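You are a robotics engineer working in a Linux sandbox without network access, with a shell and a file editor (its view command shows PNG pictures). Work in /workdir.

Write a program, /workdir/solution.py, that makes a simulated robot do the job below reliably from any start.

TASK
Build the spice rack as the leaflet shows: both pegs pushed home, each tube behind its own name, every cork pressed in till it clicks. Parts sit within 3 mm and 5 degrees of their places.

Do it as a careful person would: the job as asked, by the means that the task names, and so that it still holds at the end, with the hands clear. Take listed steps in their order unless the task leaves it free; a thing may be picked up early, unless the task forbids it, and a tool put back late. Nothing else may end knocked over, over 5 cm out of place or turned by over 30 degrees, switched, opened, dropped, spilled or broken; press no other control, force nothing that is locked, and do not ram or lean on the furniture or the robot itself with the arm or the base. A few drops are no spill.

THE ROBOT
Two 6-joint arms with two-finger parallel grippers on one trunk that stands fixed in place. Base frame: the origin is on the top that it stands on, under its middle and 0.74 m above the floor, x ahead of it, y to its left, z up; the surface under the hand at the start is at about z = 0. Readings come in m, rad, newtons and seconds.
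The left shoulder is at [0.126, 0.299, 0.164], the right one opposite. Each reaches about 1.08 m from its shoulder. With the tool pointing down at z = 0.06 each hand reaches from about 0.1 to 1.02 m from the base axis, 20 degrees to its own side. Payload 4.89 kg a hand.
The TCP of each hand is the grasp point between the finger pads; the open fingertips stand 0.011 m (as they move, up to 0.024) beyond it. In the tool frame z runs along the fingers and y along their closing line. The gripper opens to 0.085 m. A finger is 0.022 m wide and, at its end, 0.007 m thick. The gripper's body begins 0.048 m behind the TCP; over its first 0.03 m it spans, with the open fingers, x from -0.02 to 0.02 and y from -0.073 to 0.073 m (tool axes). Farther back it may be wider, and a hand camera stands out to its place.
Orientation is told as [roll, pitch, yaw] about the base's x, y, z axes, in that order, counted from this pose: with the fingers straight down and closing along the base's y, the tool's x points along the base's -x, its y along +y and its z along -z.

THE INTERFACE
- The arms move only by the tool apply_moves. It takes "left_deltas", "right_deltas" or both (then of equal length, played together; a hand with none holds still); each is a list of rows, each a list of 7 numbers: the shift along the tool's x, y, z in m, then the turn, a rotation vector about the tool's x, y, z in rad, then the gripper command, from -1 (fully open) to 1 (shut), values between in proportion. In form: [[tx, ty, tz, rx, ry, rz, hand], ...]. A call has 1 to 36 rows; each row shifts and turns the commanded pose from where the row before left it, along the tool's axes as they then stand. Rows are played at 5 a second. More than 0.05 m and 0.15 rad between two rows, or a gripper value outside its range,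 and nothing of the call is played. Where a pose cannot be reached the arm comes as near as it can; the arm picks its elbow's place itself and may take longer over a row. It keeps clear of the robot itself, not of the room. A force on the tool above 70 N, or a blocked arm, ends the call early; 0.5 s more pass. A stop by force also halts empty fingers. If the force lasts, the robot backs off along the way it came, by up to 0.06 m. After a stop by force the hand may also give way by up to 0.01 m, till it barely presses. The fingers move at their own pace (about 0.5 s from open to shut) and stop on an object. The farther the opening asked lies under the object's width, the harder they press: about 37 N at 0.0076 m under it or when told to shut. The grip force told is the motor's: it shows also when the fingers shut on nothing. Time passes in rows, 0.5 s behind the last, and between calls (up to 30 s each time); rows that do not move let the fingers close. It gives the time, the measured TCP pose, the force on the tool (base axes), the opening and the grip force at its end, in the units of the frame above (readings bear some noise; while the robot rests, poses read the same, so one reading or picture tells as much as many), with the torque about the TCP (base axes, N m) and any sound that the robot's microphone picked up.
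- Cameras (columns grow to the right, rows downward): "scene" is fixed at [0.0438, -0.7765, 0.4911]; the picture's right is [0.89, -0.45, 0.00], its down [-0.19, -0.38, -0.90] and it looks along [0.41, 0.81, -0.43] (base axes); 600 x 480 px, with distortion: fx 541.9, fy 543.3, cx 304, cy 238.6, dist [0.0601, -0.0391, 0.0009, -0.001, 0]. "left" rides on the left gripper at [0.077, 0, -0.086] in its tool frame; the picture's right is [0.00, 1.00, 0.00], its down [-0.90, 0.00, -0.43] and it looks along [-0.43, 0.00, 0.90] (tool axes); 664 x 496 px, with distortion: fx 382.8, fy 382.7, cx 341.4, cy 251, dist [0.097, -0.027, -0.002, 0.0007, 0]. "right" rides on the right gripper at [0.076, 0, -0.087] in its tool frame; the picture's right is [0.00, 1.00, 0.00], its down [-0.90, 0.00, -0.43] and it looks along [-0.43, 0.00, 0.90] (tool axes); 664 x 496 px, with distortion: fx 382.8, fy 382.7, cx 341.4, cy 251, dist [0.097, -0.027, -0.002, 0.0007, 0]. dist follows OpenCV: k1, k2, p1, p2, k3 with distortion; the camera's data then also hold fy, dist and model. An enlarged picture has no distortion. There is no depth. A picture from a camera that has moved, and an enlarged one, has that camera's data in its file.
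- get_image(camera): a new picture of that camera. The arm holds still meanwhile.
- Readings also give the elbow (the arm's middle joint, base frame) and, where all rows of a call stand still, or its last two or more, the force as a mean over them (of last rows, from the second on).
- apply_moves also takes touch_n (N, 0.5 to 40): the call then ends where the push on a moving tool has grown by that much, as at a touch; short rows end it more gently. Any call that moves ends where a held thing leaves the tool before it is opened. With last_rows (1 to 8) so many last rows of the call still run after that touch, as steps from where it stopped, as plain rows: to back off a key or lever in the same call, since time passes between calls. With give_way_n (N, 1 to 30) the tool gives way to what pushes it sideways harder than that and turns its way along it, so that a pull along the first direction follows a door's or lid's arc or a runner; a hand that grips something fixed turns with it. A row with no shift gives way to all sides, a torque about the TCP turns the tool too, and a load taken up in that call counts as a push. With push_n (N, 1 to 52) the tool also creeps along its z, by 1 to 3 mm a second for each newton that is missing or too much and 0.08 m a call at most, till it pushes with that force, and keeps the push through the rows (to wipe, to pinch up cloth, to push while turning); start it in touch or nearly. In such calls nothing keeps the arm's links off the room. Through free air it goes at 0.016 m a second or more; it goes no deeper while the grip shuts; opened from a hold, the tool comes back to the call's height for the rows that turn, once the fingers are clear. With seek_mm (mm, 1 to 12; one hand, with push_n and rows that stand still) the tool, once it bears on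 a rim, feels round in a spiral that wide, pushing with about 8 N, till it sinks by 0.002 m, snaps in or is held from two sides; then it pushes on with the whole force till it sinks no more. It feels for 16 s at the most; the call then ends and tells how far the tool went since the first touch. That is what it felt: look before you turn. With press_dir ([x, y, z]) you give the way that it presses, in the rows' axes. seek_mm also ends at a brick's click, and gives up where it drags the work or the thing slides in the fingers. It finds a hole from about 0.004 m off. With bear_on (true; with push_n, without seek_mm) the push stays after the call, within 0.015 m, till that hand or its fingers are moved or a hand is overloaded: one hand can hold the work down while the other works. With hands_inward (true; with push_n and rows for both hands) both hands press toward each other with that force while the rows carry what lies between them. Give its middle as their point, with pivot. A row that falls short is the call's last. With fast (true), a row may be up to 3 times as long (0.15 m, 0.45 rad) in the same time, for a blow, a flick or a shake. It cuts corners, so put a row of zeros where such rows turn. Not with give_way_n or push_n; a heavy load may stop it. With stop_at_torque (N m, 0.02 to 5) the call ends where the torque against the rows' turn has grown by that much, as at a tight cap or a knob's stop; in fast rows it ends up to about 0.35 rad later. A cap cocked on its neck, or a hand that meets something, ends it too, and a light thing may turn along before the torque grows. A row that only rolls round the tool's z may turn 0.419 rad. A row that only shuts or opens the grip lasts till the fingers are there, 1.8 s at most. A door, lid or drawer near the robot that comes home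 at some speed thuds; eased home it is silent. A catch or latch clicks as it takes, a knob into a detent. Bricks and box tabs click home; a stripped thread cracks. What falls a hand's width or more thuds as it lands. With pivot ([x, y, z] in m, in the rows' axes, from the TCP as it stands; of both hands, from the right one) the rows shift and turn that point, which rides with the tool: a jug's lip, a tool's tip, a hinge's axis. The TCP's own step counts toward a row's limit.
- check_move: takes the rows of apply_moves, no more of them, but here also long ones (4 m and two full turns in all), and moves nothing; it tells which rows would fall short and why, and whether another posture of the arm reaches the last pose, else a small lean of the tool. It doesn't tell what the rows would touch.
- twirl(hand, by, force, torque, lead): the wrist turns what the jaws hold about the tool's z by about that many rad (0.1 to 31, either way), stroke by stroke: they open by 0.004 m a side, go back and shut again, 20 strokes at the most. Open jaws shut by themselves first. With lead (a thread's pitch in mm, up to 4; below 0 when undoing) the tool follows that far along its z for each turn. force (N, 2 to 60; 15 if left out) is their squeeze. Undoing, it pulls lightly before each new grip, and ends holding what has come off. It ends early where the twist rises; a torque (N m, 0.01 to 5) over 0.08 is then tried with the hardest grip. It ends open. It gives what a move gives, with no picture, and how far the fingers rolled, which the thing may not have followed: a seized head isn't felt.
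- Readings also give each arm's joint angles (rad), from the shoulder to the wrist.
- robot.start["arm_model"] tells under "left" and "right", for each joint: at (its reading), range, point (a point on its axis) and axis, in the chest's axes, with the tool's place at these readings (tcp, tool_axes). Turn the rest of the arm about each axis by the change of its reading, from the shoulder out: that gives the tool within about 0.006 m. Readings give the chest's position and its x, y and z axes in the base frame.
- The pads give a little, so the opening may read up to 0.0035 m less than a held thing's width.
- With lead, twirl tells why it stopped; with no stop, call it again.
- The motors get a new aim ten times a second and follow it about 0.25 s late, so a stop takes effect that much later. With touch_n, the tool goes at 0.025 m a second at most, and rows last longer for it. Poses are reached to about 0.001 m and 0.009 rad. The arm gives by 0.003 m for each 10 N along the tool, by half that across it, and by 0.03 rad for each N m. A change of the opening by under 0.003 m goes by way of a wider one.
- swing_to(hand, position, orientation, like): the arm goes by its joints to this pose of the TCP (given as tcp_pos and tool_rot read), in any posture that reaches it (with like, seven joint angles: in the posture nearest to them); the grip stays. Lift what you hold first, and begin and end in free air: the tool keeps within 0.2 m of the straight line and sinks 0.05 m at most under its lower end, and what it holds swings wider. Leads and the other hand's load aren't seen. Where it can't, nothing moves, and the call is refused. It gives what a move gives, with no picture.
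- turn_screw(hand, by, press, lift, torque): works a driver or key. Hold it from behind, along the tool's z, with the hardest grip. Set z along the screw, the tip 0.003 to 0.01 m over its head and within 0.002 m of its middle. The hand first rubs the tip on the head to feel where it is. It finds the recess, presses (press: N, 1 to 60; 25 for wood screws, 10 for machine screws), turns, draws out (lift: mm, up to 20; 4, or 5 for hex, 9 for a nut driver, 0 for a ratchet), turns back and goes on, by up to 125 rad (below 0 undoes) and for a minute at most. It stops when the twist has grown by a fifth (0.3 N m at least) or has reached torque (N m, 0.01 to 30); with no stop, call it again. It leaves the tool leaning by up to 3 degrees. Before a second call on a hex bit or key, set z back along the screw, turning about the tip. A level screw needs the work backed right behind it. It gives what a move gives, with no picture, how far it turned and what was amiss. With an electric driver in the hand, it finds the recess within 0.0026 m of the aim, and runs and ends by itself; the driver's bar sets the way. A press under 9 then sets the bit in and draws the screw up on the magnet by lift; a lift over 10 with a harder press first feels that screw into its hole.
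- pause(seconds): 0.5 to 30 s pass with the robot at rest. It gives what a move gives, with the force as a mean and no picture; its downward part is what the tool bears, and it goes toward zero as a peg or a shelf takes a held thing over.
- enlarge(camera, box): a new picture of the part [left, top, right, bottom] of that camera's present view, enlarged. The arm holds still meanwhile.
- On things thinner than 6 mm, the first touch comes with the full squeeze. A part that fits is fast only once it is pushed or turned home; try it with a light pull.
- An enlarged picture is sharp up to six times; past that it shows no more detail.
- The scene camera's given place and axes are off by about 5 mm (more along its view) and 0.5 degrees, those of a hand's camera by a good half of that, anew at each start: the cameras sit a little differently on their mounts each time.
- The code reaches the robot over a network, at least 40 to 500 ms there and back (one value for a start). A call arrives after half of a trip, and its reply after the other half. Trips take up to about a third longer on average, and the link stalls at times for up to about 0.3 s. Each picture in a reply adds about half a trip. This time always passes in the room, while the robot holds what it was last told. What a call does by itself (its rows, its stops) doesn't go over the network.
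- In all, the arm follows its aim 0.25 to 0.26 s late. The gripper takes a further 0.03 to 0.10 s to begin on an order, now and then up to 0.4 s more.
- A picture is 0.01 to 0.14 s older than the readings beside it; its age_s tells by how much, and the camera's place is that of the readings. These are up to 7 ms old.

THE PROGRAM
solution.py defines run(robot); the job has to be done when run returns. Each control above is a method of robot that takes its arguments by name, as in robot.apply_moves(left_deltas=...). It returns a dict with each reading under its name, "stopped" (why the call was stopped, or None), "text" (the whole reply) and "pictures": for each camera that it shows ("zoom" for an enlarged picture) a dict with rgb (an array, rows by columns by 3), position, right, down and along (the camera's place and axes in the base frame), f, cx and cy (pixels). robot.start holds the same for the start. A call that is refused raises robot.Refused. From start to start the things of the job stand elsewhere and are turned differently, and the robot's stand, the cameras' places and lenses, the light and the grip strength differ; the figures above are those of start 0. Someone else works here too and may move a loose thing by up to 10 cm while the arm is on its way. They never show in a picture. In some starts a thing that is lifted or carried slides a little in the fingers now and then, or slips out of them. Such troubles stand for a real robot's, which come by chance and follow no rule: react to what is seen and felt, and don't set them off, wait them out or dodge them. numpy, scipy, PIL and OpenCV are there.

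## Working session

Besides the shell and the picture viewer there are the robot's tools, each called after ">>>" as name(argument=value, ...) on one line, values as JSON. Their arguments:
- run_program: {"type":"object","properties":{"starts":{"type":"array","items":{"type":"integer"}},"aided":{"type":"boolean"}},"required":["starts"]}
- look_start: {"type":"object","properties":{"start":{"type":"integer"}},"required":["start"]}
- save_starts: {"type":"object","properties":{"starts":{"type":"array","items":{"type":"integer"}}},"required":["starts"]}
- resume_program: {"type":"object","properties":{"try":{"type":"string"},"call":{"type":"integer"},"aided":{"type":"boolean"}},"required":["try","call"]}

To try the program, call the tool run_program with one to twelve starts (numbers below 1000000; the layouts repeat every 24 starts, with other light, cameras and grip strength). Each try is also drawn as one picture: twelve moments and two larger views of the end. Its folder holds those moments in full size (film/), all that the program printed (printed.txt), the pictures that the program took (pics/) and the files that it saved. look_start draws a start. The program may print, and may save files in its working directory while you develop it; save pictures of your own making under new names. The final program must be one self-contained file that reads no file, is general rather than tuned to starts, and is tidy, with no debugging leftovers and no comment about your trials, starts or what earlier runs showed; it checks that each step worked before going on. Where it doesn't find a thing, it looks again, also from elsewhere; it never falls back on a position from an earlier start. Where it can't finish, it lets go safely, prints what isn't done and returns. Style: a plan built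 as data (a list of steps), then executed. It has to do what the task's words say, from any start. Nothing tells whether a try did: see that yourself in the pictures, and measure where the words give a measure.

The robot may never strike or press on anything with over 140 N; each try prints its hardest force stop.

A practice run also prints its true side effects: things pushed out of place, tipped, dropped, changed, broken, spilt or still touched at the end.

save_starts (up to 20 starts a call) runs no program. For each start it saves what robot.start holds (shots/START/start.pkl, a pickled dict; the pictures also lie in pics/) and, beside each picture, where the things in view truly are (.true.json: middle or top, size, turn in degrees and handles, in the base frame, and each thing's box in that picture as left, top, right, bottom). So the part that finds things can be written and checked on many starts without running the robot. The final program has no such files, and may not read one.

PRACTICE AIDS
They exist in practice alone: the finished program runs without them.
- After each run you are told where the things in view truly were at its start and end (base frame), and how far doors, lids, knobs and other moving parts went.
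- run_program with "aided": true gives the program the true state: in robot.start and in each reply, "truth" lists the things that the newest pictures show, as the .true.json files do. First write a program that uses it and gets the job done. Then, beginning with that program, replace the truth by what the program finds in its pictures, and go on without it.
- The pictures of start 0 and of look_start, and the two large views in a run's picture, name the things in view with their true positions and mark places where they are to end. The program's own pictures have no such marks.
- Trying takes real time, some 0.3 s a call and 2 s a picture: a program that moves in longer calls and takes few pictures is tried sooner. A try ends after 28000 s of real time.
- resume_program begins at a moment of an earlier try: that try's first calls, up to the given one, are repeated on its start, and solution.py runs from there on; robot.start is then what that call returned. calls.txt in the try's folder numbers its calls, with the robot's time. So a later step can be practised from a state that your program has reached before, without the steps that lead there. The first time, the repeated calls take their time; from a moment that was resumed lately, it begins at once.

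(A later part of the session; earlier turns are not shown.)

View /workdir/dev/a.png

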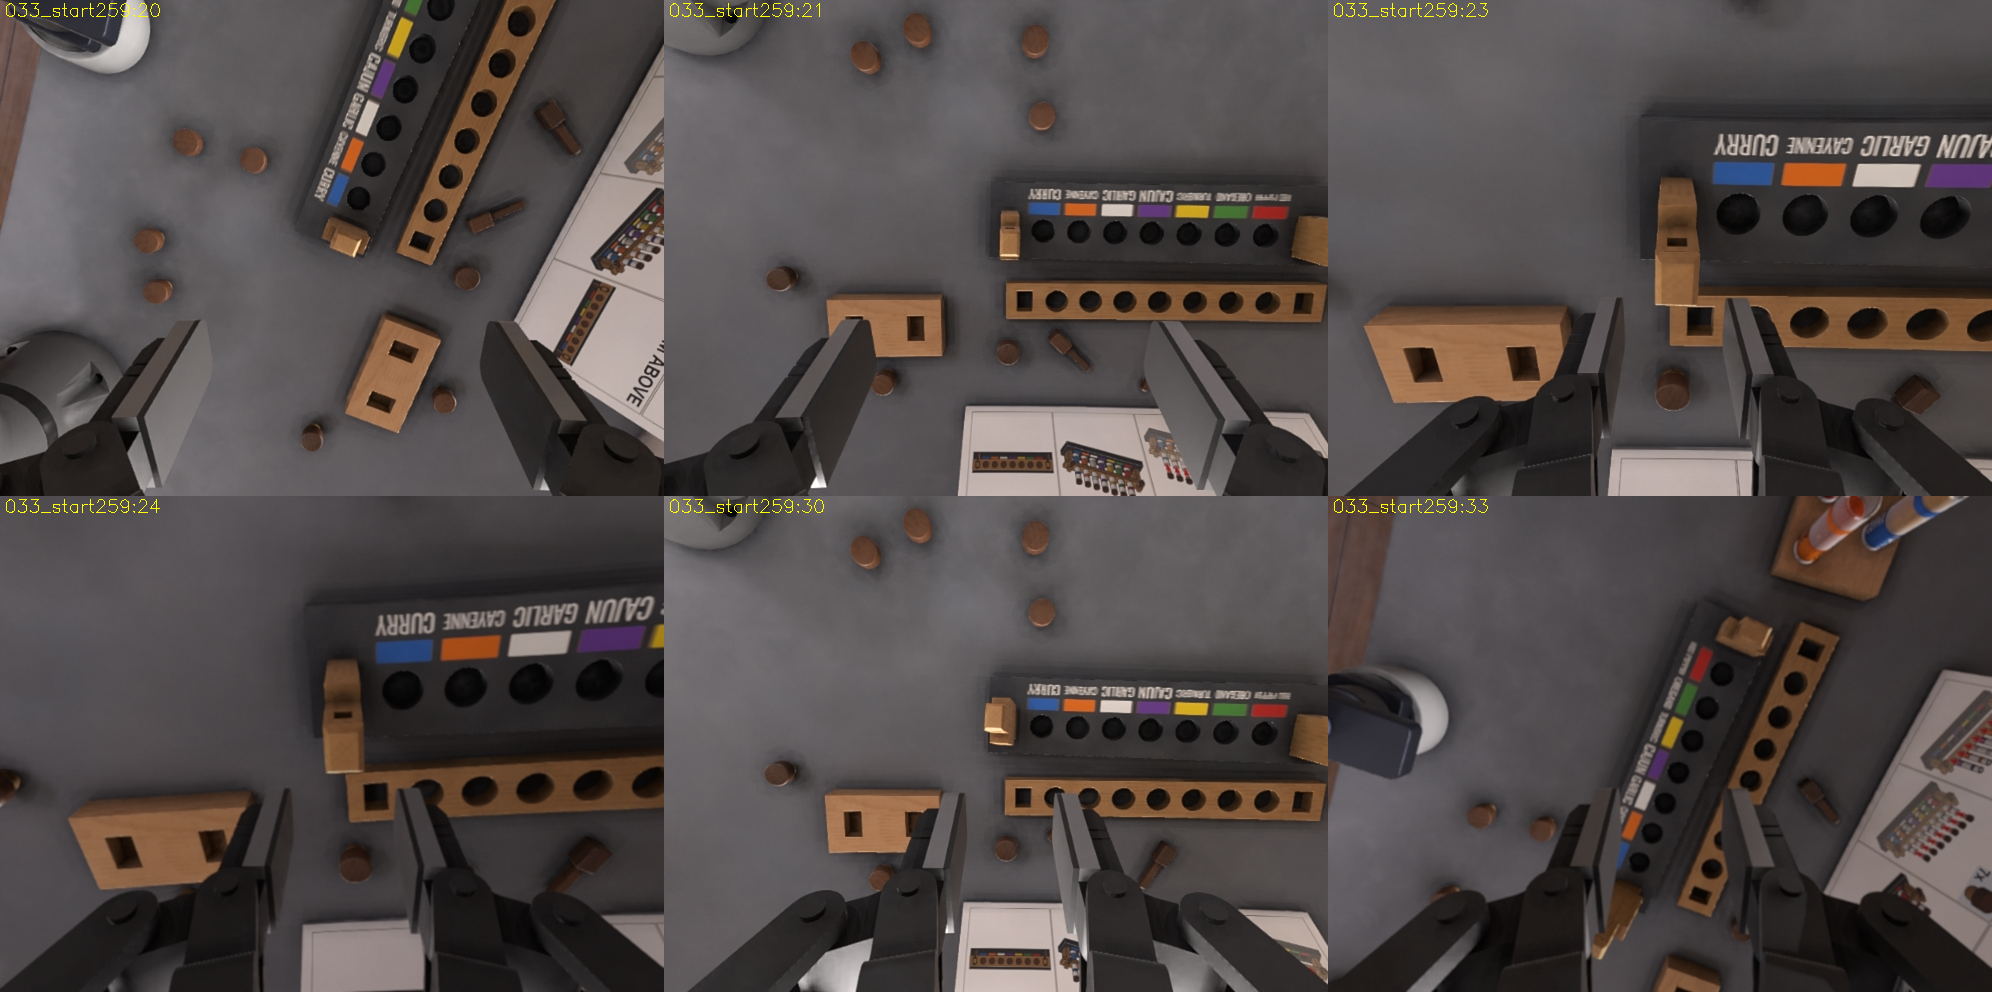

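```bash
cd /workdir && sed -n '/== peg 2/,/== tube 1/p' runs/033_start253/log.txt | grep -v "take_stock\|yaw\|stands_out\|call " | cut -c1-150 | head -24; sed -n '/== peg 2/,/== tube 1/p' runs/033_start257/log.txt | grep -v "take_stock\|yaw\|stands_out" | cut -c1-170 | head -40;  sed -n '/== cork 7/,$p' runs/033_start257/log.txt | grep  "^pick\|!!\|follow" | cut -c1-150 | head -50; grep "^pick cork\|INJ" runs/033_start257/log.txt | head -14
```

```text
   fit measure_part peg v[37] s=0.79 d=[ 0.2 -0.1  0.   0.5  0.  -3.3]
!! peg 2: the fingers did not shut on the peg
   fit follow_rack rail v[38, 39, 40] s=0.74 d=[-3.4  1.3 -0.8 -2.3  0.   9.4]
stock {'plinth': 1, 'leaflet': 1, 'rail': 1, 'block': 1, 'holder': 1, 'tube': 7, 'upright': 2, 'peg': 2, 'cork': 7} [  20. -546.] [742. 640.]
   fit measure_part peg v[41] s=0.73 d=[  0.3  -0.4   0.    1.7   0.  -12.2]
!! INJECT peg 2 row 14/19 at [ 79. 138. 180.]
!! peg 2: the peg slipped out of the fingers
   fit follow_rack rail v[42, 43, 44] s=0.82 d=[ 2.4 -2.6  0.5  3.8  1.7 -9.6]
stock {'plinth': 1, 'leaflet': 1, 'rail': 1, 'block': 1, 'holder': 1, 'tube': 7, 'upright': 2, 'peg': 1, 'cork': 7} [  20. -546.] [742. 640.]
   fit follow_rack rail v[42, 43, 44] s=0.82 d=[-0. -0. -0.  0.  0. -0.]
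   out None
   fallen_in []
   fit follow_rack rail v8 s=0.79 d=[ 0.4 -0.3  0.   0.   0.  -0.4]
stock {'plinth': 1, 'leaflet': 1, 'rail': 1, 'block': 1, 'holder': 1, 'tube': 7, 'upright': 2, 'peg': 1, 'cork': 7} [  20. -546.] [742. 640.]
   fit follow_rack rail v8 s=0.78 d=[ 0.  0.  0. -0. -0.  0.]
   out None
   fallen_in []
   fit follow_rack rail v8 s=0.81 d=[-0.3  0.2  0.   0.   0.   0.5]
stock {'plinth': 1, 'leaflet': 1, 'rail': 1, 'block': 1, 'holder': 1, 'tube': 7, 'upright': 2, 'peg': 1, 'cork': 7} [  20. -546.] [742. 640.]
   fit follow_rack rail v8 s=0.81 d=[ 0.  0. -0. -0. -0. -0.]
   out None
   fallen_in []
   fit follow_rack rail v8 s=0.73 d=[ 0.1 -0.2  0.  -0.  -0.  -1.1]
stock {'plinth': 1, 'leaflet': 1, 'rail': 1, 'block': 1, 'holder': 1, 'tube': 7, 'upright': 2, 'peg': 1, 'cork': 7} [  20. -546.] [742. 640.]
== peg 2 call 230 t=528
pick peg  at [463.5 156.6   8. ] right cost 0.6 lean 0 call 232
   fit measure_part peg v[41] s=0.81 d=[ 0.1  0.1  0.  -0.  -0.   3.1]
   call 235 t=540 right pick F=[-0.2  0.  -0.2] gap=0.032
   call 237 t=544 right pick F=[-0.1 -0.1  0. ] gap=0.0161
!! INJECT peg 2 row 16/23 at [280.  -2. 206.]
   call 239 t=550 right travel F=[ 0.2 -0.3 -0.5] gap=0.0 heard: thud
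!! peg 2: the peg slipped out of the fingers
   fit follow_rack rail v[42, 43, 44] s=0.84 d=[-0.1  0.2 -0.   0.  -0.  -0.1]
stock {'plinth': 1, 'leaflet': 1, 'rail': 1, 'block': 1, 'holder': 1, 'tube': 7, 'upright': 2, 'peg': 2, 'cork': 7} [  20. -596.] [746. 590.]
pick-drag peg [273.5 -42.7   8. ]
!! peg 2: no way to grip the peg, nor to draw it out
   fit follow_rack rail v[45, 46, 47] s=0.85 d=[-0.1  0.1 -0.   0.  -0.  -0. ]
stock {'plinth': 1, 'leaflet': 1, 'rail': 1, 'block': 1, 'holder': 1, 'tube': 7, 'upright': 2, 'peg': 2, 'cork': 7} [  20. -596.] [746. 590.]
   call 263 t=626 right draw_out F=[ 0.1  0.8 -0.2] gap=0.0
   call 264 t=629 right draw_out F=[ 0.5 -0.5 -0.3] gap=0.0
   call 265 t=630 right draw_out F=[-0.1 -0.2 -0.5] gap=0.0
pick-drag peg [273.6 -43.8  14.4]
!! peg 2: the peg could not be gripped where it lay, and was drawn out
   fit follow_rack rail v[48, 49, 50] s=0.84 d=[ 0.2 -0.1  0.1  0.  -0.  -0.2]
stock {'plinth': 1, 'leaflet': 1, 'rail': 1, 'block': 1, 'holder': 1, 'tube': 7, 'upright': 2, 'peg': 2, 'cork': 7} [  20. -596.] [746. 590.]
pick-drag peg [273.5 -42.6   8. ]
!! peg 2: no way to grip the peg, nor to draw it out
   fit follow_rack rail v[51, 52, 53] s=0.85 d=[-0.2 -0.  -0.  -0.1 -0.   0.5]
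stock {'plinth': 1, 'leaflet': 1, 'rail': 1, 'block': 1, 'holder': 1, 'tube': 7, 'upright': 2, 'peg': 1, 'cork': 7} [  20. -596.] [746. 590.]
   fit follow_rack rail v[51, 52, 53] s=0.85 d=[-0. -0. -0. -0. -0.  0.]
   out None
   fallen_in []
   fit follow_rack rail v8 s=0.78 d=[ 1.8  0.3  0.   0.  -0.  -3.4]
stock {'plinth': 1, 'leaflet': 1, 'rail': 1, 'block': 1, 'holder': 1, 'tube': 7, 'upright': 2, 'peg': 1, 'cork': 7} [  20. -596.] [746. 590.]
   fit follow_rack rail v8 s=0.77 d=[-0.   0.  -0.   0.  -0.  -0.2]
   out None
   fallen_in []
   fit follow_rack rail v8 s=0.79 d=[-0.1  0.4 -0.  -0.   0.   1.9]
stock {'plinth': 1, 'leaflet': 1, 'rail': 1, 'block': 1, 'holder': 1, 'tube': 7, 'upright': 2, 'peg': 2, 'cork': 7} [  20. -596.] [746. 590.]
pick-drag peg [273.3 -42.    8. ]
!! peg 2: no way to grip the peg, nor to draw it out
   fit follow_rack rail v[70, 71, 72] s=0.84 d=[-0.1 -1.7 -0.  -0.3  0.   1.4]
stock {'plinth': 1, 'leaflet': 1, 'rail': 1, 'block': 1, 'holder': 1, 'tube': 7, 'upright': 2, 'peg': 1, 'cork': 7} [  20. -596.] [746. 590.]
   fit follow_rack rail v[70, 71, 72] s=0.84 d=[-0. -0. -0. -0.  0.  0.]
   fit follow_rack rail v8 s=0.76 d=[-0.8 -0.3 -0.   0.  -0.  -2.4]
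pick-drag cork [229.5 188.7  37. ]
!! cork 7: no way to grip the cork, nor to draw it out
   fit follow_rack rail v[158, 159, 160] s=0.81 d=[ 0.1  0.5  0.  -0.4 -0.   1.7]
pick-drag cork [245.9  28.3  37. ]
!! cork 7: no way to grip the cork, nor to draw it out
   fit follow_rack rail v[161, 162, 163] s=0.79 d=[-0.1  0.  -0.   0.1 -0.  -0.3]
   fit follow_rack rail v[161, 162, 163] s=0.79 d=[ 0.  0.  0.  0. -0. -0.]
   fit follow_rack rail v8 s=0.79 d=[-0.3 -0.3  0.   0.   0.  -3.6]
pick cork  at [408.6 352.7  41. ] right cost 4.0 lean 135 call 868
!! cork 7: the cork is not where it was
   fit follow_rack rail v[173, 174, 175] s=0.70 d=[ 0.1  0.9  0.  -1.2  0.   4.8]
pick cork  at [364.5 306.5  40.5] left cost 0.2 lean 0 call 883
!! cork 7: the cork is not where it was
   fit follow_rack rail v[177, 178, 179] s=0.79 d=[-0.4 -0.4 -0.1  0.6 -0.  -2.1]
pick cork  at [364.3 304.9  40.5] left cost 2.0 lean 8 call 896
!! cork 7: the cork lies another way than it seemed
pick cork  at [358.4 305.4  42.1] right cost 2.2 lean 0 call 902
!! cork 7: the cork is not where it was
   fit follow_rack rail v[182, 183, 184] s=0.80 d=[ 0.1  0.4  0.  -0.6  0.   2.3]
pick cork  at [383.7 256.4  40.5] left cost 0.2 lean 0 call 917
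!! cork 7: the cork is not where it was
   fit follow_rack rail v[186, 187, 188] s=0.80 d=[-0.  -0.1 -0.   0.2 -0.  -1. ]
pick cork  at [426.1 301.4  40.5] left cost 0.2 lean 0 call 930
!! cork 7: the cork is not where it was
   fit follow_rack rail v[190, 191, 192] s=0.73 d=[ 0.2  0.2  0.  -0.3 -0.   1.1]
pick cork  at [387.1 399.8  40.5] left cost 0.2 lean 0 call 943
!! cork 7: the cork is not where it was
!! FAILED cork 7
!! INJECT upright 2 row 11/28 at [ 374. -152.  131.]
!! INJECT peg 2 row 16/23 at [280.  -2. 206.]
pick cork  at [ 196.7 -216.7   12.5] left cost 0.2 lean 0 call 584
pick cork  at [ 245.7 -155.7   12.5] left cost 0.3 lean 0 call 604
pick cork  at [316.3 -87.8  12.5] left cost 0.3 lean 0 call 624
pick cork  at [314.5 -87.6  12.5] right cost 0.7 lean 0 call 630
pick cork  at [ 644.5 -263.5   12.5] right cost 0.9 lean 8 call 650
!! INJECT cork 4 row 16/24 at [414.  11. 236.]
pick cork  at [ 272.2 -382.2   12.5] left cost 0.7 lean 0 call 672
pick cork  at [ 287.9 -206.1   12.6] left cost 1.6 lean 15 call 692
pick cork  at [ 281.6 -236.1   12.9] left cost 2.0 lean 90 call 712
!! INJECT cork 6 row 25/35 at [ 345. -110.   95.]
pick cork  at [ 380.7 -147.9   13. ] right cost 4.2 lean 135 call 734
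pick cork  at [360.  -60.   12.9] left cost 3.9 lean 45 call 755
```

```bash
cd /workdir; ls; wc -l src/*.py; cat dev/build.sh; cat /tmp/ed.py
```

```text
dev
pics
runs
shots
solution.py
src
start0
  191 src/a_geom.py
  210 src/b_world.py
  257 src/c1_edges.py
  232 src/c2_search.py
  243 src/d_arm.py
  215 src/e_plan.py
  451 src/f_cell.py
 1799 total
#!/bin/bash
cd /workdir; cat src/*.py > /tmp/core.py; python3 dev/lint.py /tmp/core.py
if [ "$1" = final ]; then cp /tmp/core.py solution.py; else (cat /tmp/core.py; echo; echo "DROP_TEST = '$1'"; cat dev/wrap.py) > solution.py; fi
python3 -c "import ast;ast.parse(open('/workdir/solution.py').read())"; wc -l /tmp/core.py
import re
def sub(f,a,b,n=1):
    p='/workdir/src/'+f; s=open(p).read(); assert s.count(a)==n,(f,a,s.count(a)); open(p,'w').write(s.replace(a,b))
```

```bash
cd /workdir; cat src/e_plan.py
```

```text
# ---------------------------------------------------------------- the plan

@dataclass(frozen=True, eq=False)
class Step:
    """Builds one part in: it is put at a seat that is given in the frame of another part."""
    name: str
    kind: str
    onto: str
    seat: np.ndarray


PLAN = [
    *(Step(f"upright {n}", "upright", "plinth", flat(x * MM, ROW * MM, 10 * MM)) for n, x in enumerate(ENDS, 1)),
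    Step("rail", "rail", "plinth", flat(0, ROW * MM, 76 * MM)),
    *(Step(f"peg {n}", "peg", f"upright {n}", flat(0, -14 * MM, 84.5 * MM)) for n in (1, 2)),
    *(Step(f"tube {n}", "tube", "plinth", flat(x * MM, ROW * MM, 14 * MM)) for n, x in enumerate(POCKETS, 1)),
    *(Step(f"cork {n}", "cork", f"tube {n}", flat(0, 0, 118 * MM)) for n in range(1, 8)),
]


@dataclass(frozen=True)
class Handling:
    """How a kind of part is gripped and put in. Lengths are in mm, in the part's frame."""
    grips: list  # point, closing axis, width, and how far the fingertips pass the point
    spins: int  # turns about its z at which it looks the same
    hovers: list  # from its seat to places where the camera sees that seat
    entry: tuple  # from its seat to where the way in begins
    caught: float  # this near to its seat it stays in when let go
    push: tuple  # where the shut fingertips push it home
    force: float = 6  # newtons, at which the way in ends
    release: float = 0  # how far short of its seat the hand lets go
    seen: float = FOUND  # the support at which it counts as seen in its seat


X, Y = np.eye(3)[:2]
HANDLING = {
    "upright": Handling([((0, 0, 65), X, 18, 14), ((0, 0, 50), Y, 44, 8), ((0, 0, 30), Y, 44, 4)], spins=2,
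                        hovers=[(0, 0, 60)], entry=(0, 0, 18), caught=7, push=(0, 0, 101)),
    "rail": Handling([((0, 0, 7), Y, 44, 4)], spins=2, hovers=[(0, 70, 70), (0, -90, 70)],
                     entry=(0, 0, 39), caught=20, push=(20, 0, 14)),
    "peg": Handling([((0, -23, 0), X, 16, 5.5), ((0, -23, 0), -X, 16, 5.5), ((0, 10, 0), X, 8, 5.5)], spins=1,
                    hovers=[(0, 37, 55), (0, 10, 75)], entry=(0, -43, 1), caught=22, push=(0, -32, -4),
                    force=3, release=15, seen=0.3),  # a gripped peg would jam if it went all the way
    "tube": Handling([((0, 0, 105), Y, 24.8, 18), ((0, 0, 112), Y, 24.8, 4), ((0, 0, 60), Y, 24.8, 4)], spins=24,
                     hovers=[(0, 0, 120)], entry=(0, 0, 80), caught=14, push=(0, 0, 130), force=10),
    "cork": Handling([((0, 0, 18.5), Y, 26.3, 8), ((0, 0, 13), Y, 26.3, 4), ((0, 0, 12.7), UP, 25.5, 7)], spins=24,
                     hovers=[(0, 0, 55)], entry=(0, 0, 16), caught=7, push=(0, 0, 25.5), force=12),
}
LEANS = (0, 8, -8, 15, -15, 30, -30, 45, -45, 90, -90, 135, -135, 180)
STAND_OFF = 0.06
SHUT_TIPS = np.array([11, 7]) * MM  # half the width and half the thickness of the shut fingertips
MIDDLE = np.array([0.35, -0.05, 0])  # of the part of the table that both arms reach well


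@dataclass(eq=False)
class Seat:
    """Where a thing is to go; entry and hovers are shifts from there, as in Handling."""
    T: np.ndarray
    entry: np.ndarray
    hovers: list

    @property
    def out(self):
        return self.entry / norm(self.entry)


@dataclass(eq=False)
class Grasp:
    """A way to bring a thing to its seat."""
    cost: float
    arm: Arm
    thing: Thing
    hold: np.ndarray  # the thing's pose in the tool frame
    width: float
    opening: float
    spin: np.ndarray  # how the thing is turned in its seat, where it looks the same
    hover: int


@cache
def holds(kind):
    """Holds of a kind as (cost, pose in the tool frame, width, opening), the plainest first."""
    found = []
    for rank, (point, across, width, depth) in enumerate(HANDLING[kind].grips):
        for lean, shallower, slack in product(np.radians(LEANS), (0, 4, 9), (16, 7)):
            if shallower <= 11 * np.sin(abs(lean)) + 2:
                z = turn(lean * across) @ (X if across[2] else -UP)
                tcp = np.array(point) * MM + z * ((depth - shallower) * MM - fingertip(width * MM))
                cost = 0.7 * rank + min(4 * abs(lean), 3) + shallower / 4 + (slack < 10)
                found.append((cost, inv(pose(tcp, np.c_[np.cross(across, z), across, z])), width * MM,
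                              (width + slack) * MM))
    return sorted(found, key=lambda hold: hold[0])


def taking(tool):
    """The poses that the tool passes as it takes a thing at this pose."""
    return [backed(tool, STAND_OFF), backed(tool, STAND_OFF / 2), tool, raised(tool, 0.03), raised(tool, 0.08)]


def seat_of(step, table):
    T, handling = table.named(step.onto).T @ step.seat, HANDLING[step.kind]
    return Seat(T, T[:3, :3] @ handling.entry * MM, np.array(handling.hovers) @ T[:3, :3].T * MM)


def resting_place(T):
    return Seat(T, 0.025 * UP, [0.06 * UP])


def from_above(tools):
    """Which tool poses point well down, with the fingers closing along a nearly level line."""
    return (tools[..., 2, 2] < -0.6) & (np.abs(tools[..., 2, 1]) < 0.23)


def best_grasp(arms, things, seat):
    """The arm, thing and hold that bring one of the things to the seat most easily, or None."""
    kind = things[0].kind
    spins = np.array([flat(yaw=yaw) for yaw in np.linspace(0, 2 * np.pi, HANDLING[kind].spins, endpoint=False)])
    best = None
    for (plain, hold, width, opening), arm in product(holds(kind), arms):
        plain += 0.5 * (np.abs(arm.other.q - PARKED).max() > 0.05)
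        puts = seat.T @ spins @ inv(hold)
        takes = {thing: thing.T @ spins @ inv(hold) for thing in things}
        takes = {thing: tools for thing, tools in takes.items() if from_above(tools).any()}
        if best and plain > best.cost or not takes or not from_above(puts).any():
            continue
        fingers, good = gripper_spheres(opening), from_above(puts)
        putting = np.full((len(seat.hovers), len(spins)), np.inf)
        for costs, hover in zip(putting, seat.hovers):
            costs[good] = arm.crowding([[T, backed(T, STAND_OFF), shifted(T, seat.entry), shifted(T, hover)]
                                        for T in puts[good]], fingers, things)
        for thing, tools in takes.items() if np.isfinite(putting).any() else []:
            getting, good = np.full(len(spins), np.inf), from_above(tools)
            getting[good] = arm.crowding([taking(T) for T in tools[good]], fingers, [thing])
            roll, seat_roll = (np.nan_to_num(inverse(arm.hand, poses)[:, 5]) for poses in (tools, puts))
            tried = thing.failures[arm.hand] + arm.cell.table.doubts(thing) * arm.cell.dice.uniform(1, 3)
            costs = plain + tried + getting[:, None] + putting.min(axis=0)
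            costs += 0.05 * (np.abs(roll[:, None] - seat_roll) + np.abs(roll[:, None]) + np.abs(seat_roll))
            if kind == "tube":  # its label is to face the way that the plinth's names do
                costs += 1 - np.eye(len(spins))
            i, j = np.unravel_index(np.argmin(costs), costs.shape)
            if costs[i, j] < (best.cost if best else np.inf):
                best = Grasp(costs[i, j], arm, thing, hold @ inv(spins[i]), width, opening,
                             spins[j] @ inv(spins[i]), int(np.argmin(putting[:, j])))
    return best


def best_push(arms, thing, seat, reach):
    """The arm and tool pose with which shut fingertips push the thing home from that far out."""
    tips = place(seat.T, np.array(HANDLING[thing.kind].push) * MM)
    yaws = heading(seat.T) + np.radians([90, 270] if thing.kind == "peg" else np.arange(0, 360, 30))
    tools = [flat(*tips, yaw) @ DOWN @ pose(rotation=turn(lean * X))
             for yaw, lean in product(yaws, np.radians([0, 8, -8, 15, -15, 30, -30]))]
    tools = [shifted(backed(T, fingertip(0)), np.abs(seat.out @ T[:3, :2]) @ SHUT_TIPS * seat.out) for T in tools]
    starts = [shifted(tool, reach * seat.out) for tool in tools]
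    moves = [[tool, start, backed(start, STAND_OFF)] for tool, start in zip(tools, starts)]
    costs = np.array([arm.crowding(moves, gripper_spheres(0), [thing])
                      + [0.1 * norm(difference(tool, arm.T) * [5, 5, 5, 1, 1, 1]) + 4 * norm(tool[:2, 2])
                         for tool in tools] for arm in arms])
    i, j = np.unravel_index(np.argmin(costs), costs.shape)
    if np.isinf(costs[i, j]):
        raise Trouble(f"no room to push the {thing.kind} home")
    return arms[i], tools[j]


def best_drag(arms, table, thing):
    """The arm, tool pose and shift with which shut fingertips draw the thing out into free room."""
    others, points = [t for t in table.things if t is not thing], thing.points
    top = points[points[:, 2] > points[:, 2].max() - 1.5 * MM].mean(axis=0)
    ways = [turn((0, 0, yaw)) @ X * 0.04 for yaw in np.radians(np.arange(0, 360, 15))]
    way = min(ways, key=lambda way: norm(thing.middle + way - MIDDLE)
              + sum(np.exp(-distance_to(others, points + share * way) / 0.03).mean() for share in (0.3, 1)))
    options = []
    for arm, yaw, lean in product(arms, np.radians(np.arange(0, 360, 30)), (0, 0.25, -0.25, 0.5, -0.5)):
        corner = np.array([-np.sign(lean) * SHUT_TIPS[0], 0, fingertip(0)])
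        tool = flat(*top, yaw) @ DOWN @ pose(rotation=turn(lean * Y)) @ pose(-corner)
        moves = [[backed(tool, STAND_OFF), tool, shifted(tool, way)]]
        options.append((arm.crowding(moves, gripper_spheres(0), [thing])[0] + 4 * abs(lean), arm, tool))
    cost, arm, tool = min(options, key=lambda option: option[0])
    if np.isinf(cost) or top[2] > 0.05:
        raise Trouble(f"no way to grip the {thing.kind}, nor to draw it out")
    return arm, tool, way


def free_places(table, thing):
    """Poses at which the thing could be set down, the roomy ones first."""
    others = [t for t in table.things if t is not thing]
    spots = np.mgrid[0.24:0.5:0.02, -0.36:0.4:0.02, 0:1].reshape(3, -1).T
    room = np.minimum(distance_to(others, spots), 0.08) - 0.1 * norm(spots - MIDDLE)
    for _ in range(4):
        spot = spots[np.argmax(room)]
        room[norm(spots - spot) < 0.1] = -1
        yield from (t.T for t in restings(thing.kind, spot, 45) if distance_to(others, t.points).min() > 0.012)


def halfway(arms, table, things, seat, limit):
    """A grasp and a resting place from which a thing goes on to its seat at a cost under the limit."""
    for thing in things:
        for T in free_places(table, thing) if best_grasp(arms, [thing], resting_place(thing.T)) else []:
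            grasp = best_grasp(arms, [thing], resting_place(T))
            if grasp:
                now, thing.T = thing.T, T @ grasp.spin
                onward, thing.T = best_grasp(arms, [thing], seat), now
                if onward and onward.cost < limit:
                    return grasp, resting_place(T)
    return None


def best_way(arms, table, things, seat):
    """A grasp, or None, and where to set the thing down first if it lies badly for its seat."""
    direct = best_grasp(arms, things, seat)
    if direct and direct.hold[2, 2] < -0.8:
        return direct, None
    return halfway(arms, table, things, seat, direct.cost - 2 if direct else np.inf) or (direct, None)
```

```bash
cd /workdir; cat src/f_cell.py
```

```text
# ---------------------------------------------------------------- carrying the plan out

STOCK = {"leaflet": 1, "rail": 1, "block": 1, "holder": 1, "tube": 7, "upright": 2, "peg": 2, "cork": 7}
SURVEY = {  # where each camera stands, half a metre up, and the point of the table that it looks at
    "left": [((0.47, 0.36), (0.52, 0.42)), ((0.28, 0.28), (0.3, 0.36)),
             ((0.48, 0.08), (0.54, 0.06)), ((0.22, 0.05), (0.2, 0.0))],
    "right": [((0.24, -0.16), (0.22, -0.32)), ((0.49, -0.22), (0.54, -0.38)),
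              ((0.47, -0.08), (0.48, -0.14)), ((0.3, -0.02), (0.3, 0.02))],
}
ATTEMPTS = 9
SUNK = 7 * MM  # a part that stops farther than this from its goal has met a rim


def well_seen(thing, views, around):
    return sum(len(visible_edges(thing, view, around)[0]) for view in views) > 0.4 * len(fixed_edges(thing.kind))


def leaning(distance, angle):
    """The freedom of a part that stands in a socket."""
    return np.diag([0, 0, 0, angle, angle, 0])[3:5].tolist() + np.diag([distance] * 2 + [0] * 4)[:2].tolist()


def held_freedom(tool, T):
    """How a thing at pose T may be off in the fingers of the tool, if it has not slid."""
    x, y, z = tool[:3, :3].T
    lever = T[:3, 3] - place(tool, (0, 0, 0.015))
    shifts = [np.r_[shift, 0, 0, 0] for shift in (0.003 * x, 0.0025 * y)]
    return np.array(shifts + [np.r_[np.cross(axis, lever), axis] for axis in (0.01 * x, 0.015 * y, 0.01 * z)])


class Cell:
    """The robot at its table."""

    def __init__(self, robot):
        self.robot, self.reply = robot, robot.start
        self.table, self.dice = Table(), np.random.default_rng(0)
        self.arms = [Arm(self, hand) for hand in HANDS]
        self.busy = self.arms[0]  # the arm that works on the present step
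        self.colours = None  # of the plinth's patches, in the order of its pockets
        self.clicked = False

    def call(self, control, **arguments):
        try:
            reply = getattr(self.robot, control)(**arguments)
        except self.robot.Refused as refusal:
            raise NoWay(str(refusal)) from refusal
        self.clicked |= "snap" in reply["text"]
        if control == "apply_moves":
            self.reply = reply
        return reply

    # ---- finding things

    def survey(self, again=0):
        """Views of the whole table; each further survey takes them from other sides."""
        views = []
        for arm in self.arms[::-1]:
            for eye, target in SURVEY[arm.hand]:
                shift = self.dice.uniform(-0.06, 0.06, 3) * (again > 0)
                with suppress(Trouble):
                    views.append(arm.look_from(np.r_[eye, 0.5] + shift, np.r_[target, 0], 0.9 * np.sin(2 * again)))
        return views

    def circle_over(self, arm, point, height, yaws):
        views = []
        for yaw in yaws:
            out = np.array([np.cos(yaw), np.sin(yaw), 0])
            centre = np.array([*point[:2], 0])
            with suppress(Trouble):
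                views.append(arm.look_from(centre - 0.06 * out + height * UP, centre + 0.03 * out, yaw))
        return views

    def set_up(self):
        """Finds the plinth, calibrates both cameras on it, and then finds all else."""
        table = self.table
        for arm in self.arms:
            arm.rise(0.42 - arm.T[2, 3])
        for again in range(3):
            views = self.survey(again)
            own = {arm: [view for view in views if view.arm is arm] for arm in self.arms}
            found = [(support(plinth, own[arm], []), plinth) for arm in self.arms
                     for plinth in search("plinth", 1, own[arm], [], table)]
            if not found:
                continue
            plinth = max(found, key=lambda pair: pair[0])[1]
            for arm, side in zip(self.arms, (0.6, -0.6)):
                own[arm] += self.circle_over(arm, plinth.middle, 0.33, side + np.array([-1.9, -0.6, 0.6, 1.9]))
            if all(calibrate(arm, plinth, [v for v in own[arm] if well_seen(plinth, [v], [])]) for arm in self.arms):
                break
        else:
            raise Trouble("the plinth was not found")
        views = sum(own.values(), [])
        plinth.name, plinth.built = "plinth", True
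        table.things = [plinth] + search("leaflet", 1, views, [plinth], table)
        table.high = np.array([border(views, table.things, 0, 0.66, 0.9) or table.high[0],
                               border(views, table.things, 1, 0.52, 0.9) or table.high[1]])
        table.low[1] = border(views, table.things, 1, -0.44, -0.8) or table.low[1]
        self.colours = patch_colours(plinth, views, table.things)
        self.take_stock(views)

    def take_stock(self, views, leniency=0):
        """Drops from the model what the views show to be gone, and seeks all that is missing."""
        table = self.table
        for thing in [t for t in table.things if not t.built and well_seen(t, views, table.things)]:
            if fit(thing, views, lying_freedom(thing, 0.004), table.things) < FOUND:
                table.forget(thing)
        if well_seen(table.anchor, views, table.things) and not self.follow_rack(views):
            for plinth in search("plinth", 1, views, [t for t in table.things if not t.built], table):
                table.move_rack(table.named("plinth"), plinth.T)
        for kind, count in STOCK.items():
            missing = count - len(table.all(kind))
            if missing and kind == "tube":
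                self.find_tubes(views)
            elif missing:
                table.things += search(kind, missing, views, table.things, table, FOUND - leniency * (kind in WOODEN))
        table.last_seen = None

    def find_tubes(self, views):
        """Adds the missing tubes, each named after the patch on the plinth that has its colour."""
        table = self.table
        wanted = [n for n in range(7) if table.named(f"tube {n + 1}") is None]
        tubes = [tube for holder in table.all("holder") for tube in tubes_in(holder, views, table.things)]
        if len(tubes) < len(wanted):
            tubes += search("tube", len(wanted) - len(tubes) + 1, views, table.things + tubes, table)
        if not tubes:
            return
        colours = [colour(tube, LABEL_SKIN, views, table.things + tubes) for tube in tubes]
        unlike = cdist(colours, self.colours[wanted], "sqeuclidean")
        for i, j in zip(*linear_sum_assignment(unlike + 0.1 * np.arange(len(tubes))[:, None])):
            if unlike[i, j] < 0.5:
                tubes[i].name = f"tube {wanted[j] + 1}"
                table.things.append(tubes[i])

    def follow_rack(self, views):
        """Measures where the rack stands now; tells whether it was found."""
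        anchor = self.table.anchor
        before = anchor.T
        found = fit(anchor, views, sliding(0.006, 0.025), self.table.things) > FOUND
        now, anchor.T = anchor.T, before
        if found:
            self.table.move_rack(anchor, now)
        return found

    def stands_out(self, step, views):
        """How far the step's part is seen to stand out of its seat, or None if it is not in it."""
        self.follow_rack(views)
        seat, others = seat_of(step, self.table), [t for t in self.table.things if t.name != step.name]
        freedom = np.array([np.r_[0.004 * seat.out, 0, 0, 0], *leaning(0.001, 0.02)])
        guesses = [Thing(step.kind, shifted(seat.T, out * MM * seat.out))
                   for out in range(0, HANDLING[step.kind].caught + 4, 7)]
        scores = [fit(guess, views, freedom, others) for guess in guesses]
        seen = max(scores) > HANDLING[step.kind].seen
        return difference(guesses[np.argmax(scores)].T, seat.T)[:3] @ seat.out if seen else None

    def fallen_in(self, step, views):
        """A missing part that has fallen onto the step's seat, or into it, as a list of one or none."""
        table = self.table
        if step.kind == "cork":
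            score, cork = cork_on(table.named(step.onto), views, table.things)
            if score - 0.06 * table.doubts(cork) > (FOUND + SURE) / 2:
                return [cork]
        part = Thing(step.kind, seat_of(step, table).T, step.name, built=True)
        likely = table.named(step.name) is None and table.doubts(part) < 2
        return [part] if likely and self.stands_out(step, views) is not None else []

    def seek(self, step):
        """Looks again, first near by and then all over, till a part for the step is known."""
        table = self.table
        for again in range(4):
            if table.last_seen is not None:
                views = self.circle_over(self.arms[int(table.last_seen[1] > 0)], table.last_seen, 0.45, (-1.2, 0, 1.2))
            elif table.parts_for(step):
                return
            else:
                views = self.survey(again + 1)
            self.take_stock(views, leniency=0.04 * again)
            if len(table.all(step.kind)) < STOCK[step.kind]:
                table.things += self.fallen_in(step, views)
        if not table.parts_for(step):
            raise LookupError(f"no part for {step.name} was found")

    # ---- taking and putting

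    def reach_for(self, step):
        """Brings a hand before a part; returns the grasp, and where it has to be set down first, if at all."""
        for _ in range(12):
            parts, seat = self.table.parts_for(step), seat_of(step, self.table)
            grasp, spot = best_way(self.arms, self.table, parts, seat)
            if grasp is None:
                self.draw_out(parts[self.dice.integers(len(parts))])
                raise Trouble(f"the {step.kind} could not be gripped where it lay, and was drawn out")
            arm, tool = grasp.arm, grasp.thing.T @ inv(grasp.hold)
            grasp.thing.failures[arm.hand] += 0.7
            arm.other.park()
            self.busy, arm.gap = arm, grasp.opening
            with suppress(NoWay):
                arm.travel(backed(tool, STAND_OFF), then=taking(tool))
                return grasp, spot
        raise Trouble(f"no {step.kind} can be reached")

    def draw_out(self, thing):
        """Draws a thing along the table with shut fingertips, away from what hems it in."""
        self.table.forget(thing)
        arm, tool, way = best_drag(self.arms, self.table, thing)
        arm.other.park()
        self.busy, arm.gap = arm, 0
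        arm.travel(backed(tool, STAND_OFF), then=[tool, shifted(tool, way)])
        arm.feel(backed(tool, 0.012))
        if arm.feel(backed(tool, -0.006), 2, pace=1.5 * MM):
            arm.play(straight(arm.T, shifted(arm.T, way), 16), push_n=3, press_dir=(-UP @ arm.T[:3, :3]).tolist())
        arm.feel(backed(arm.T, 0.01))

    def measure_part(self, thing, view):
        """Measures from close by where a loose part is and, if there is any doubt, which way up."""
        things, thing.close_ups = self.table.things, [view, *thing.close_ups]
        seen = fit(thing, [view], lying_freedom(thing, 0.008), things)
        if seen < SURE:
            better, guess = best_resting(thing, thing.close_ups, things)
            if better > max(FOUND, support(thing, thing.close_ups, things) + 0.06):
                thing.T = guess.T
                raise Trouble(f"the {thing.kind} lies another way than it seemed")
        if seen < FOUND:
            self.table.forget(thing)
            raise Trouble(f"the {thing.kind} is not where it was")

    def pick(self, grasp):
        arm, thing, table = grasp.arm, grasp.thing, self.table
        for _ in range(3):
            before = thing.T
            self.measure_part(thing, arm.look())
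            tool = thing.T @ inv(grasp.hold)
            if norm(difference(thing.T, before) * [1, 1, 1, 0.05, 0.05, 0.05]) < 5 * MM:
                break
            arm.travel(backed(tool, STAND_OFF), then=taking(tool))
        if np.isinf(arm.crowding([[tool, backed(tool, STAND_OFF / 2)]], arm.riders(), [thing])):
            raise Trouble(f"no room to grip the {thing.kind} that way")
        arm.glide(backed(tool, STAND_OFF - 5 * MM))
        if arm.feel(tool):
            if norm(difference(arm.T, tool)[:3]) > 3 * MM:
                table.forget(thing)
                raise Trouble(f"the fingers met something on their way to the {thing.kind}")
            arm.glide(backed(arm.T, 2 * MM))
        arm.grip(0)
        if abs(arm.read("finger_gap") - grasp.width) > 3.5 * MM:
            arm.grip(grasp.opening)
            table.forget(thing)
            raise Trouble(f"the fingers did not shut on the {thing.kind}")
        off = difference(inv(arm.T) @ thing.T, grasp.hold)
        arm.load, arm.origin, thing.close_ups = thing, thing.T, []
        arm.hold = nudged(grasp.hold, off * [1, 0, 1, 0, 1, 0])  # the fingers centre and square what they grip
        if arm.feel(shifted(arm.T, thing.way_out), 12):
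            arm.feel(tool)
            arm.let_go(grasp.opening)
            raise Trouble(f"the {thing.kind} does not come free")
        thing.way_out = 0.03 * UP

    def measure_hold(self, arm, view):
        """Measures how the load sits in the fingers, where it may have slid or swung.

        To the camera a short slide looks much like a shift with a tilt, which is the less likely of the two.
        """
        load, tool = arm.load, arm.T
        load.T, others = tool @ arm.hold, [t for t in self.table.things if t is not load]
        firm = held_freedom(tool, load.T)
        slid = np.vstack([np.r_[0.004 * UP, 0, 0, 0], firm])
        ways = (slid, 0.02), (slid[[4, 0, 1, 2]] * [[10], [1], [1], [1]], 0.08)
        rated = []
        for slide, (freedom, doubt) in [(0, (firm, 0)), *product(np.arange(0, arm.overlap, 0.008), ways)]:
            guess = Thing(load.kind, raised(load.T, -slide))
            score = fit(guess, [view], freedom, others)
            aside = abs((guess.middle - load.middle) @ tool[:3, 0])
            tilt = abs(difference(guess.T, load.T)[3:] @ tool[:3, 1])
            rated.append((score - doubt - min(0.1, 20 * aside + 3 * tilt), score, guess.T))
        _, score, T = max(rated, key=lambda row: row[0])
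        if score < FOUND - 0.05:
            raise Trouble(f"the {load.kind} is not seen as it should be in the fingers")
        load.T, arm.hold = T, inv(tool) @ T

    def measure_seat(self, step, view):
        table = self.table
        if not self.follow_rack([view]):
            table.last_seen = table.anchor.middle
            raise Trouble("the rack is not where it was")
        base = table.named(step.onto)
        before = base.T
        freedom = sliding(0.0015, 0.004) if base.kind == "plinth" else np.array(leaning(0.001, 0.03))
        if fit(base, [view], freedom, table.things) < FOUND - 0.1:
            base.T = before
            if base.kind == "tube":  # plinth and uprights are where the rail shows them to be
                raise Trouble(f"{base.name} is not seen in its place")

    def lead_in(self, arm, goal, seat, force, release=0):
        """Brings the tool from above to the goal by way of the entry; returns how far it fell short.

        Where the load meets a rim, it is drawn back a little and tried again on the side to which it was pushed.
        """
        start, end = shifted(goal, seat.entry), shifted(goal, (release * MM - force * GIVE) * seat.out)
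        arm.glide(raised(start, max(0, arm.T[2, 3] - start[2, 3])))
        for _ in range(0 if arm.feel(start) else 5):
            arm.aim(start)
            arm.feel(end, force, pace=2.5 * MM)
            short = difference(arm.T, goal)[:3] @ seat.out
            if self.clicked or short < release * MM + SUNK:
                break
            aside = difference(arm.T, end)[:3] + GIVE * arm.mean_force()
            aside -= aside @ seat.out * seat.out
            end = shifted(end, aside / norm(aside) * min(norm(aside) + 0.5 * MM, 1.5 * MM))
            start = shifted(end, (difference(arm.T, end)[:3] @ seat.out + 4 * MM) * seat.out)
        return difference(arm.T, goal)[:3] @ seat.out

    def set_down(self, arm, T, opening):
        """Puts the load down on the table, or back into the holder, at pose T."""
        spot, tool = resting_place(T), T @ inv(arm.hold)
        if np.isinf(arm.crowding([[raised(tool, 5 * MM), backed(tool, STAND_OFF)]], gripper_spheres(opening))):
            raise NoWay(f"no room to put the {arm.load.kind} down there")
        arm.travel(shifted(tool, spot.hovers[0]), then=[tool, backed(tool, STAND_OFF)])
        with suppress(Trouble):
            self.measure_hold(arm, arm.look())
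        self.clicked = False
        if self.lead_in(arm, T @ inv(arm.hold), spot, force=4) > 2 * SUNK:
            arm.rise(0.03)
            raise Trouble(f"something is in the way where the {arm.load.kind} was to be put down")
        arm.let_go(opening).T = T
        arm.glide(backed(arm.T, STAND_OFF))

    def put_in(self, grasp, step):
        """Brings the load into its seat and lets go; tells whether it was felt to be home."""
        arm, thing, table, handling = grasp.arm, grasp.thing, self.table, HANDLING[step.kind]
        for _ in range(3):
            seat = seat_of(step, table)
            goal = seat.T @ grasp.spin @ inv(arm.hold)
            arm.travel(shifted(goal, seat.hovers[grasp.hover]), then=[shifted(goal, seat.entry), goal])
            view = arm.look()
            self.measure_hold(arm, view)
            self.measure_seat(step, view)
            seat, self.clicked = seat_of(step, table), False
            goal = seat.T @ grasp.spin @ inv(arm.hold)
            way_in = [shifted(goal, seat.entry), shifted(goal, handling.release * MM * seat.out)]
            if np.isinf(arm.crowding([way_in], gripper_spheres(arm.read("finger_gap") + 7 * MM))):
                raise Trouble(f"no room to put the {thing.kind} in that way")
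            short = self.lead_in(arm, goal, seat, handling.force, handling.release)
            if self.clicked or short < handling.caught * MM:
                arm.let_go(grasp.opening)
                thing.T, thing.name, thing.built = seat.T, step.name, True
                arm.glide(backed(arm.T, STAND_OFF))
                return self.clicked if step.kind == "cork" else short < 1.5 * MM
            print(f"{step.name}: stopped {short / MM:.0f} mm short of its seat")
            arm.feel(shifted(arm.T, max(0, 1.1 * norm(seat.entry) - short) * seat.out), 10)
        table.last_seen = seat.T[:3, 3]
        raise Trouble("it does not go in")

    def push_home(self, step, out):
        """Pushes a part that stands out of its seat with shut fingers; tells whether it got home."""
        thing, seat, reach = self.table.named(step.name), seat_of(step, self.table), max(out, 0) + 6 * MM
        arm, tool = best_push(self.arms, thing, seat, reach)
        if arm is not self.busy:
            arm.other.park()
        self.busy, arm.gap = arm, 0
        start, force = shifted(tool, reach * seat.out), 1.5 * HANDLING[step.kind].force
        arm.travel(backed(start, STAND_OFF), then=[start, tool])
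        if not arm.feel(start):
            arm.feel(shifted(tool, -force * GIVE * seat.out), force, pace=1.5 * MM)
        short = difference(arm.T, tool)[:3] @ seat.out
        arm.glide(shifted(arm.T, 6 * MM * seat.out))
        arm.gap = 0.05
        arm.glide(backed(arm.T, STAND_OFF))
        return short < 2 * MM

    def bring(self, step):
        """Fetches a part for the step and puts it in; tells whether it was felt to be home."""
        for _ in range(3):
            grasp, spot = self.reach_for(step)
            self.pick(grasp)
            if spot is None:
                return self.put_in(grasp, step)
            self.set_down(grasp.arm, spot.T @ grasp.spin, grasp.opening)
        raise Trouble(f"the {step.kind} could not be turned the right way")

    def check(self, step):
        """Looks, from elsewhere too if need be, how far the step's part stands out of its seat."""
        thing = self.table.named(step.name)
        out = self.stands_out(step, [self.busy.look()])
        if out is None:
            out = self.stands_out(step, self.circle_over(self.busy, thing.middle, 0.36, (-1.2, 0, 1.2)))
        if out is None:
            self.table.forget(thing)
            raise Trouble("it is not in its seat")
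        return out

    def build(self, step):
        self.seek(step)
        home = not self.table.parts_for(step)[0].built and self.bring(step)
        seat = seat_of(step, self.table)
        unsure = (2.5 + 2.5 * seat.out[2]) * MM  # from above, a height is seen less exactly
        out = self.check(step)
        for pushes in range(3):
            if home and (out < unsure or pushes == 2):
                return
            if pushes < 2:
                home, out = self.push_home(step, out), self.check(step)
        thing = self.table.named(step.name)
        thing.T, thing.built, thing.way_out = shifted(thing.T, out * seat.out), False, seat.entry
        raise Trouble("it does not go home, and is taken out again")

    def make_safe(self):
        """Puts down what a hand holds, and lifts that hand clear."""
        arm = self.busy
        opening = arm.read("finger_gap") + 8 * MM
        for T in [arm.origin, *free_places(self.table, arm.load)] if arm.load else []:
            if arm.load:
                with suppress(Trouble):
                    self.set_down(arm, T, opening)
        with suppress(Trouble):
            while arm.load and np.isfinite(arm.crowding([[raised(arm.T, -0.01)]], gripper_spheres(opening))):
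                if arm.feel(raised(arm.T, -0.01), 3):
                    break
        if arm.load:
            self.table.forget(arm.let_go(opening))
        with suppress(Trouble):
            arm.rise(np.clip(0.22 - arm.T[2, 3], 0, 0.08))

    def carry_out(self, step):
        """Tries a step anew after each trouble; tells whether it was done."""
        for _ in range(ATTEMPTS):
            try:
                self.build(step)
                return True
            except Trouble as trouble:
                print(f"{step.name}: {trouble}")
                self.make_safe()
        return False


def run(robot):
    cell, left = Cell(robot), list(PLAN)
    try:
        cell.set_up()
        for step in PLAN:
            if cell.carry_out(step):
                left.remove(step)
            elif not any(part.built for part in cell.table.parts_for(step)):
                break
    except (Trouble, LookupError) as trouble:
        print("Stopped:", trouble)
        cell.make_safe()
    for arm in cell.arms:
        with suppress(Trouble):
            arm.park()
    print("Not done: " + ", ".join(step.name for step in left) if left else "The rack is built.")
```

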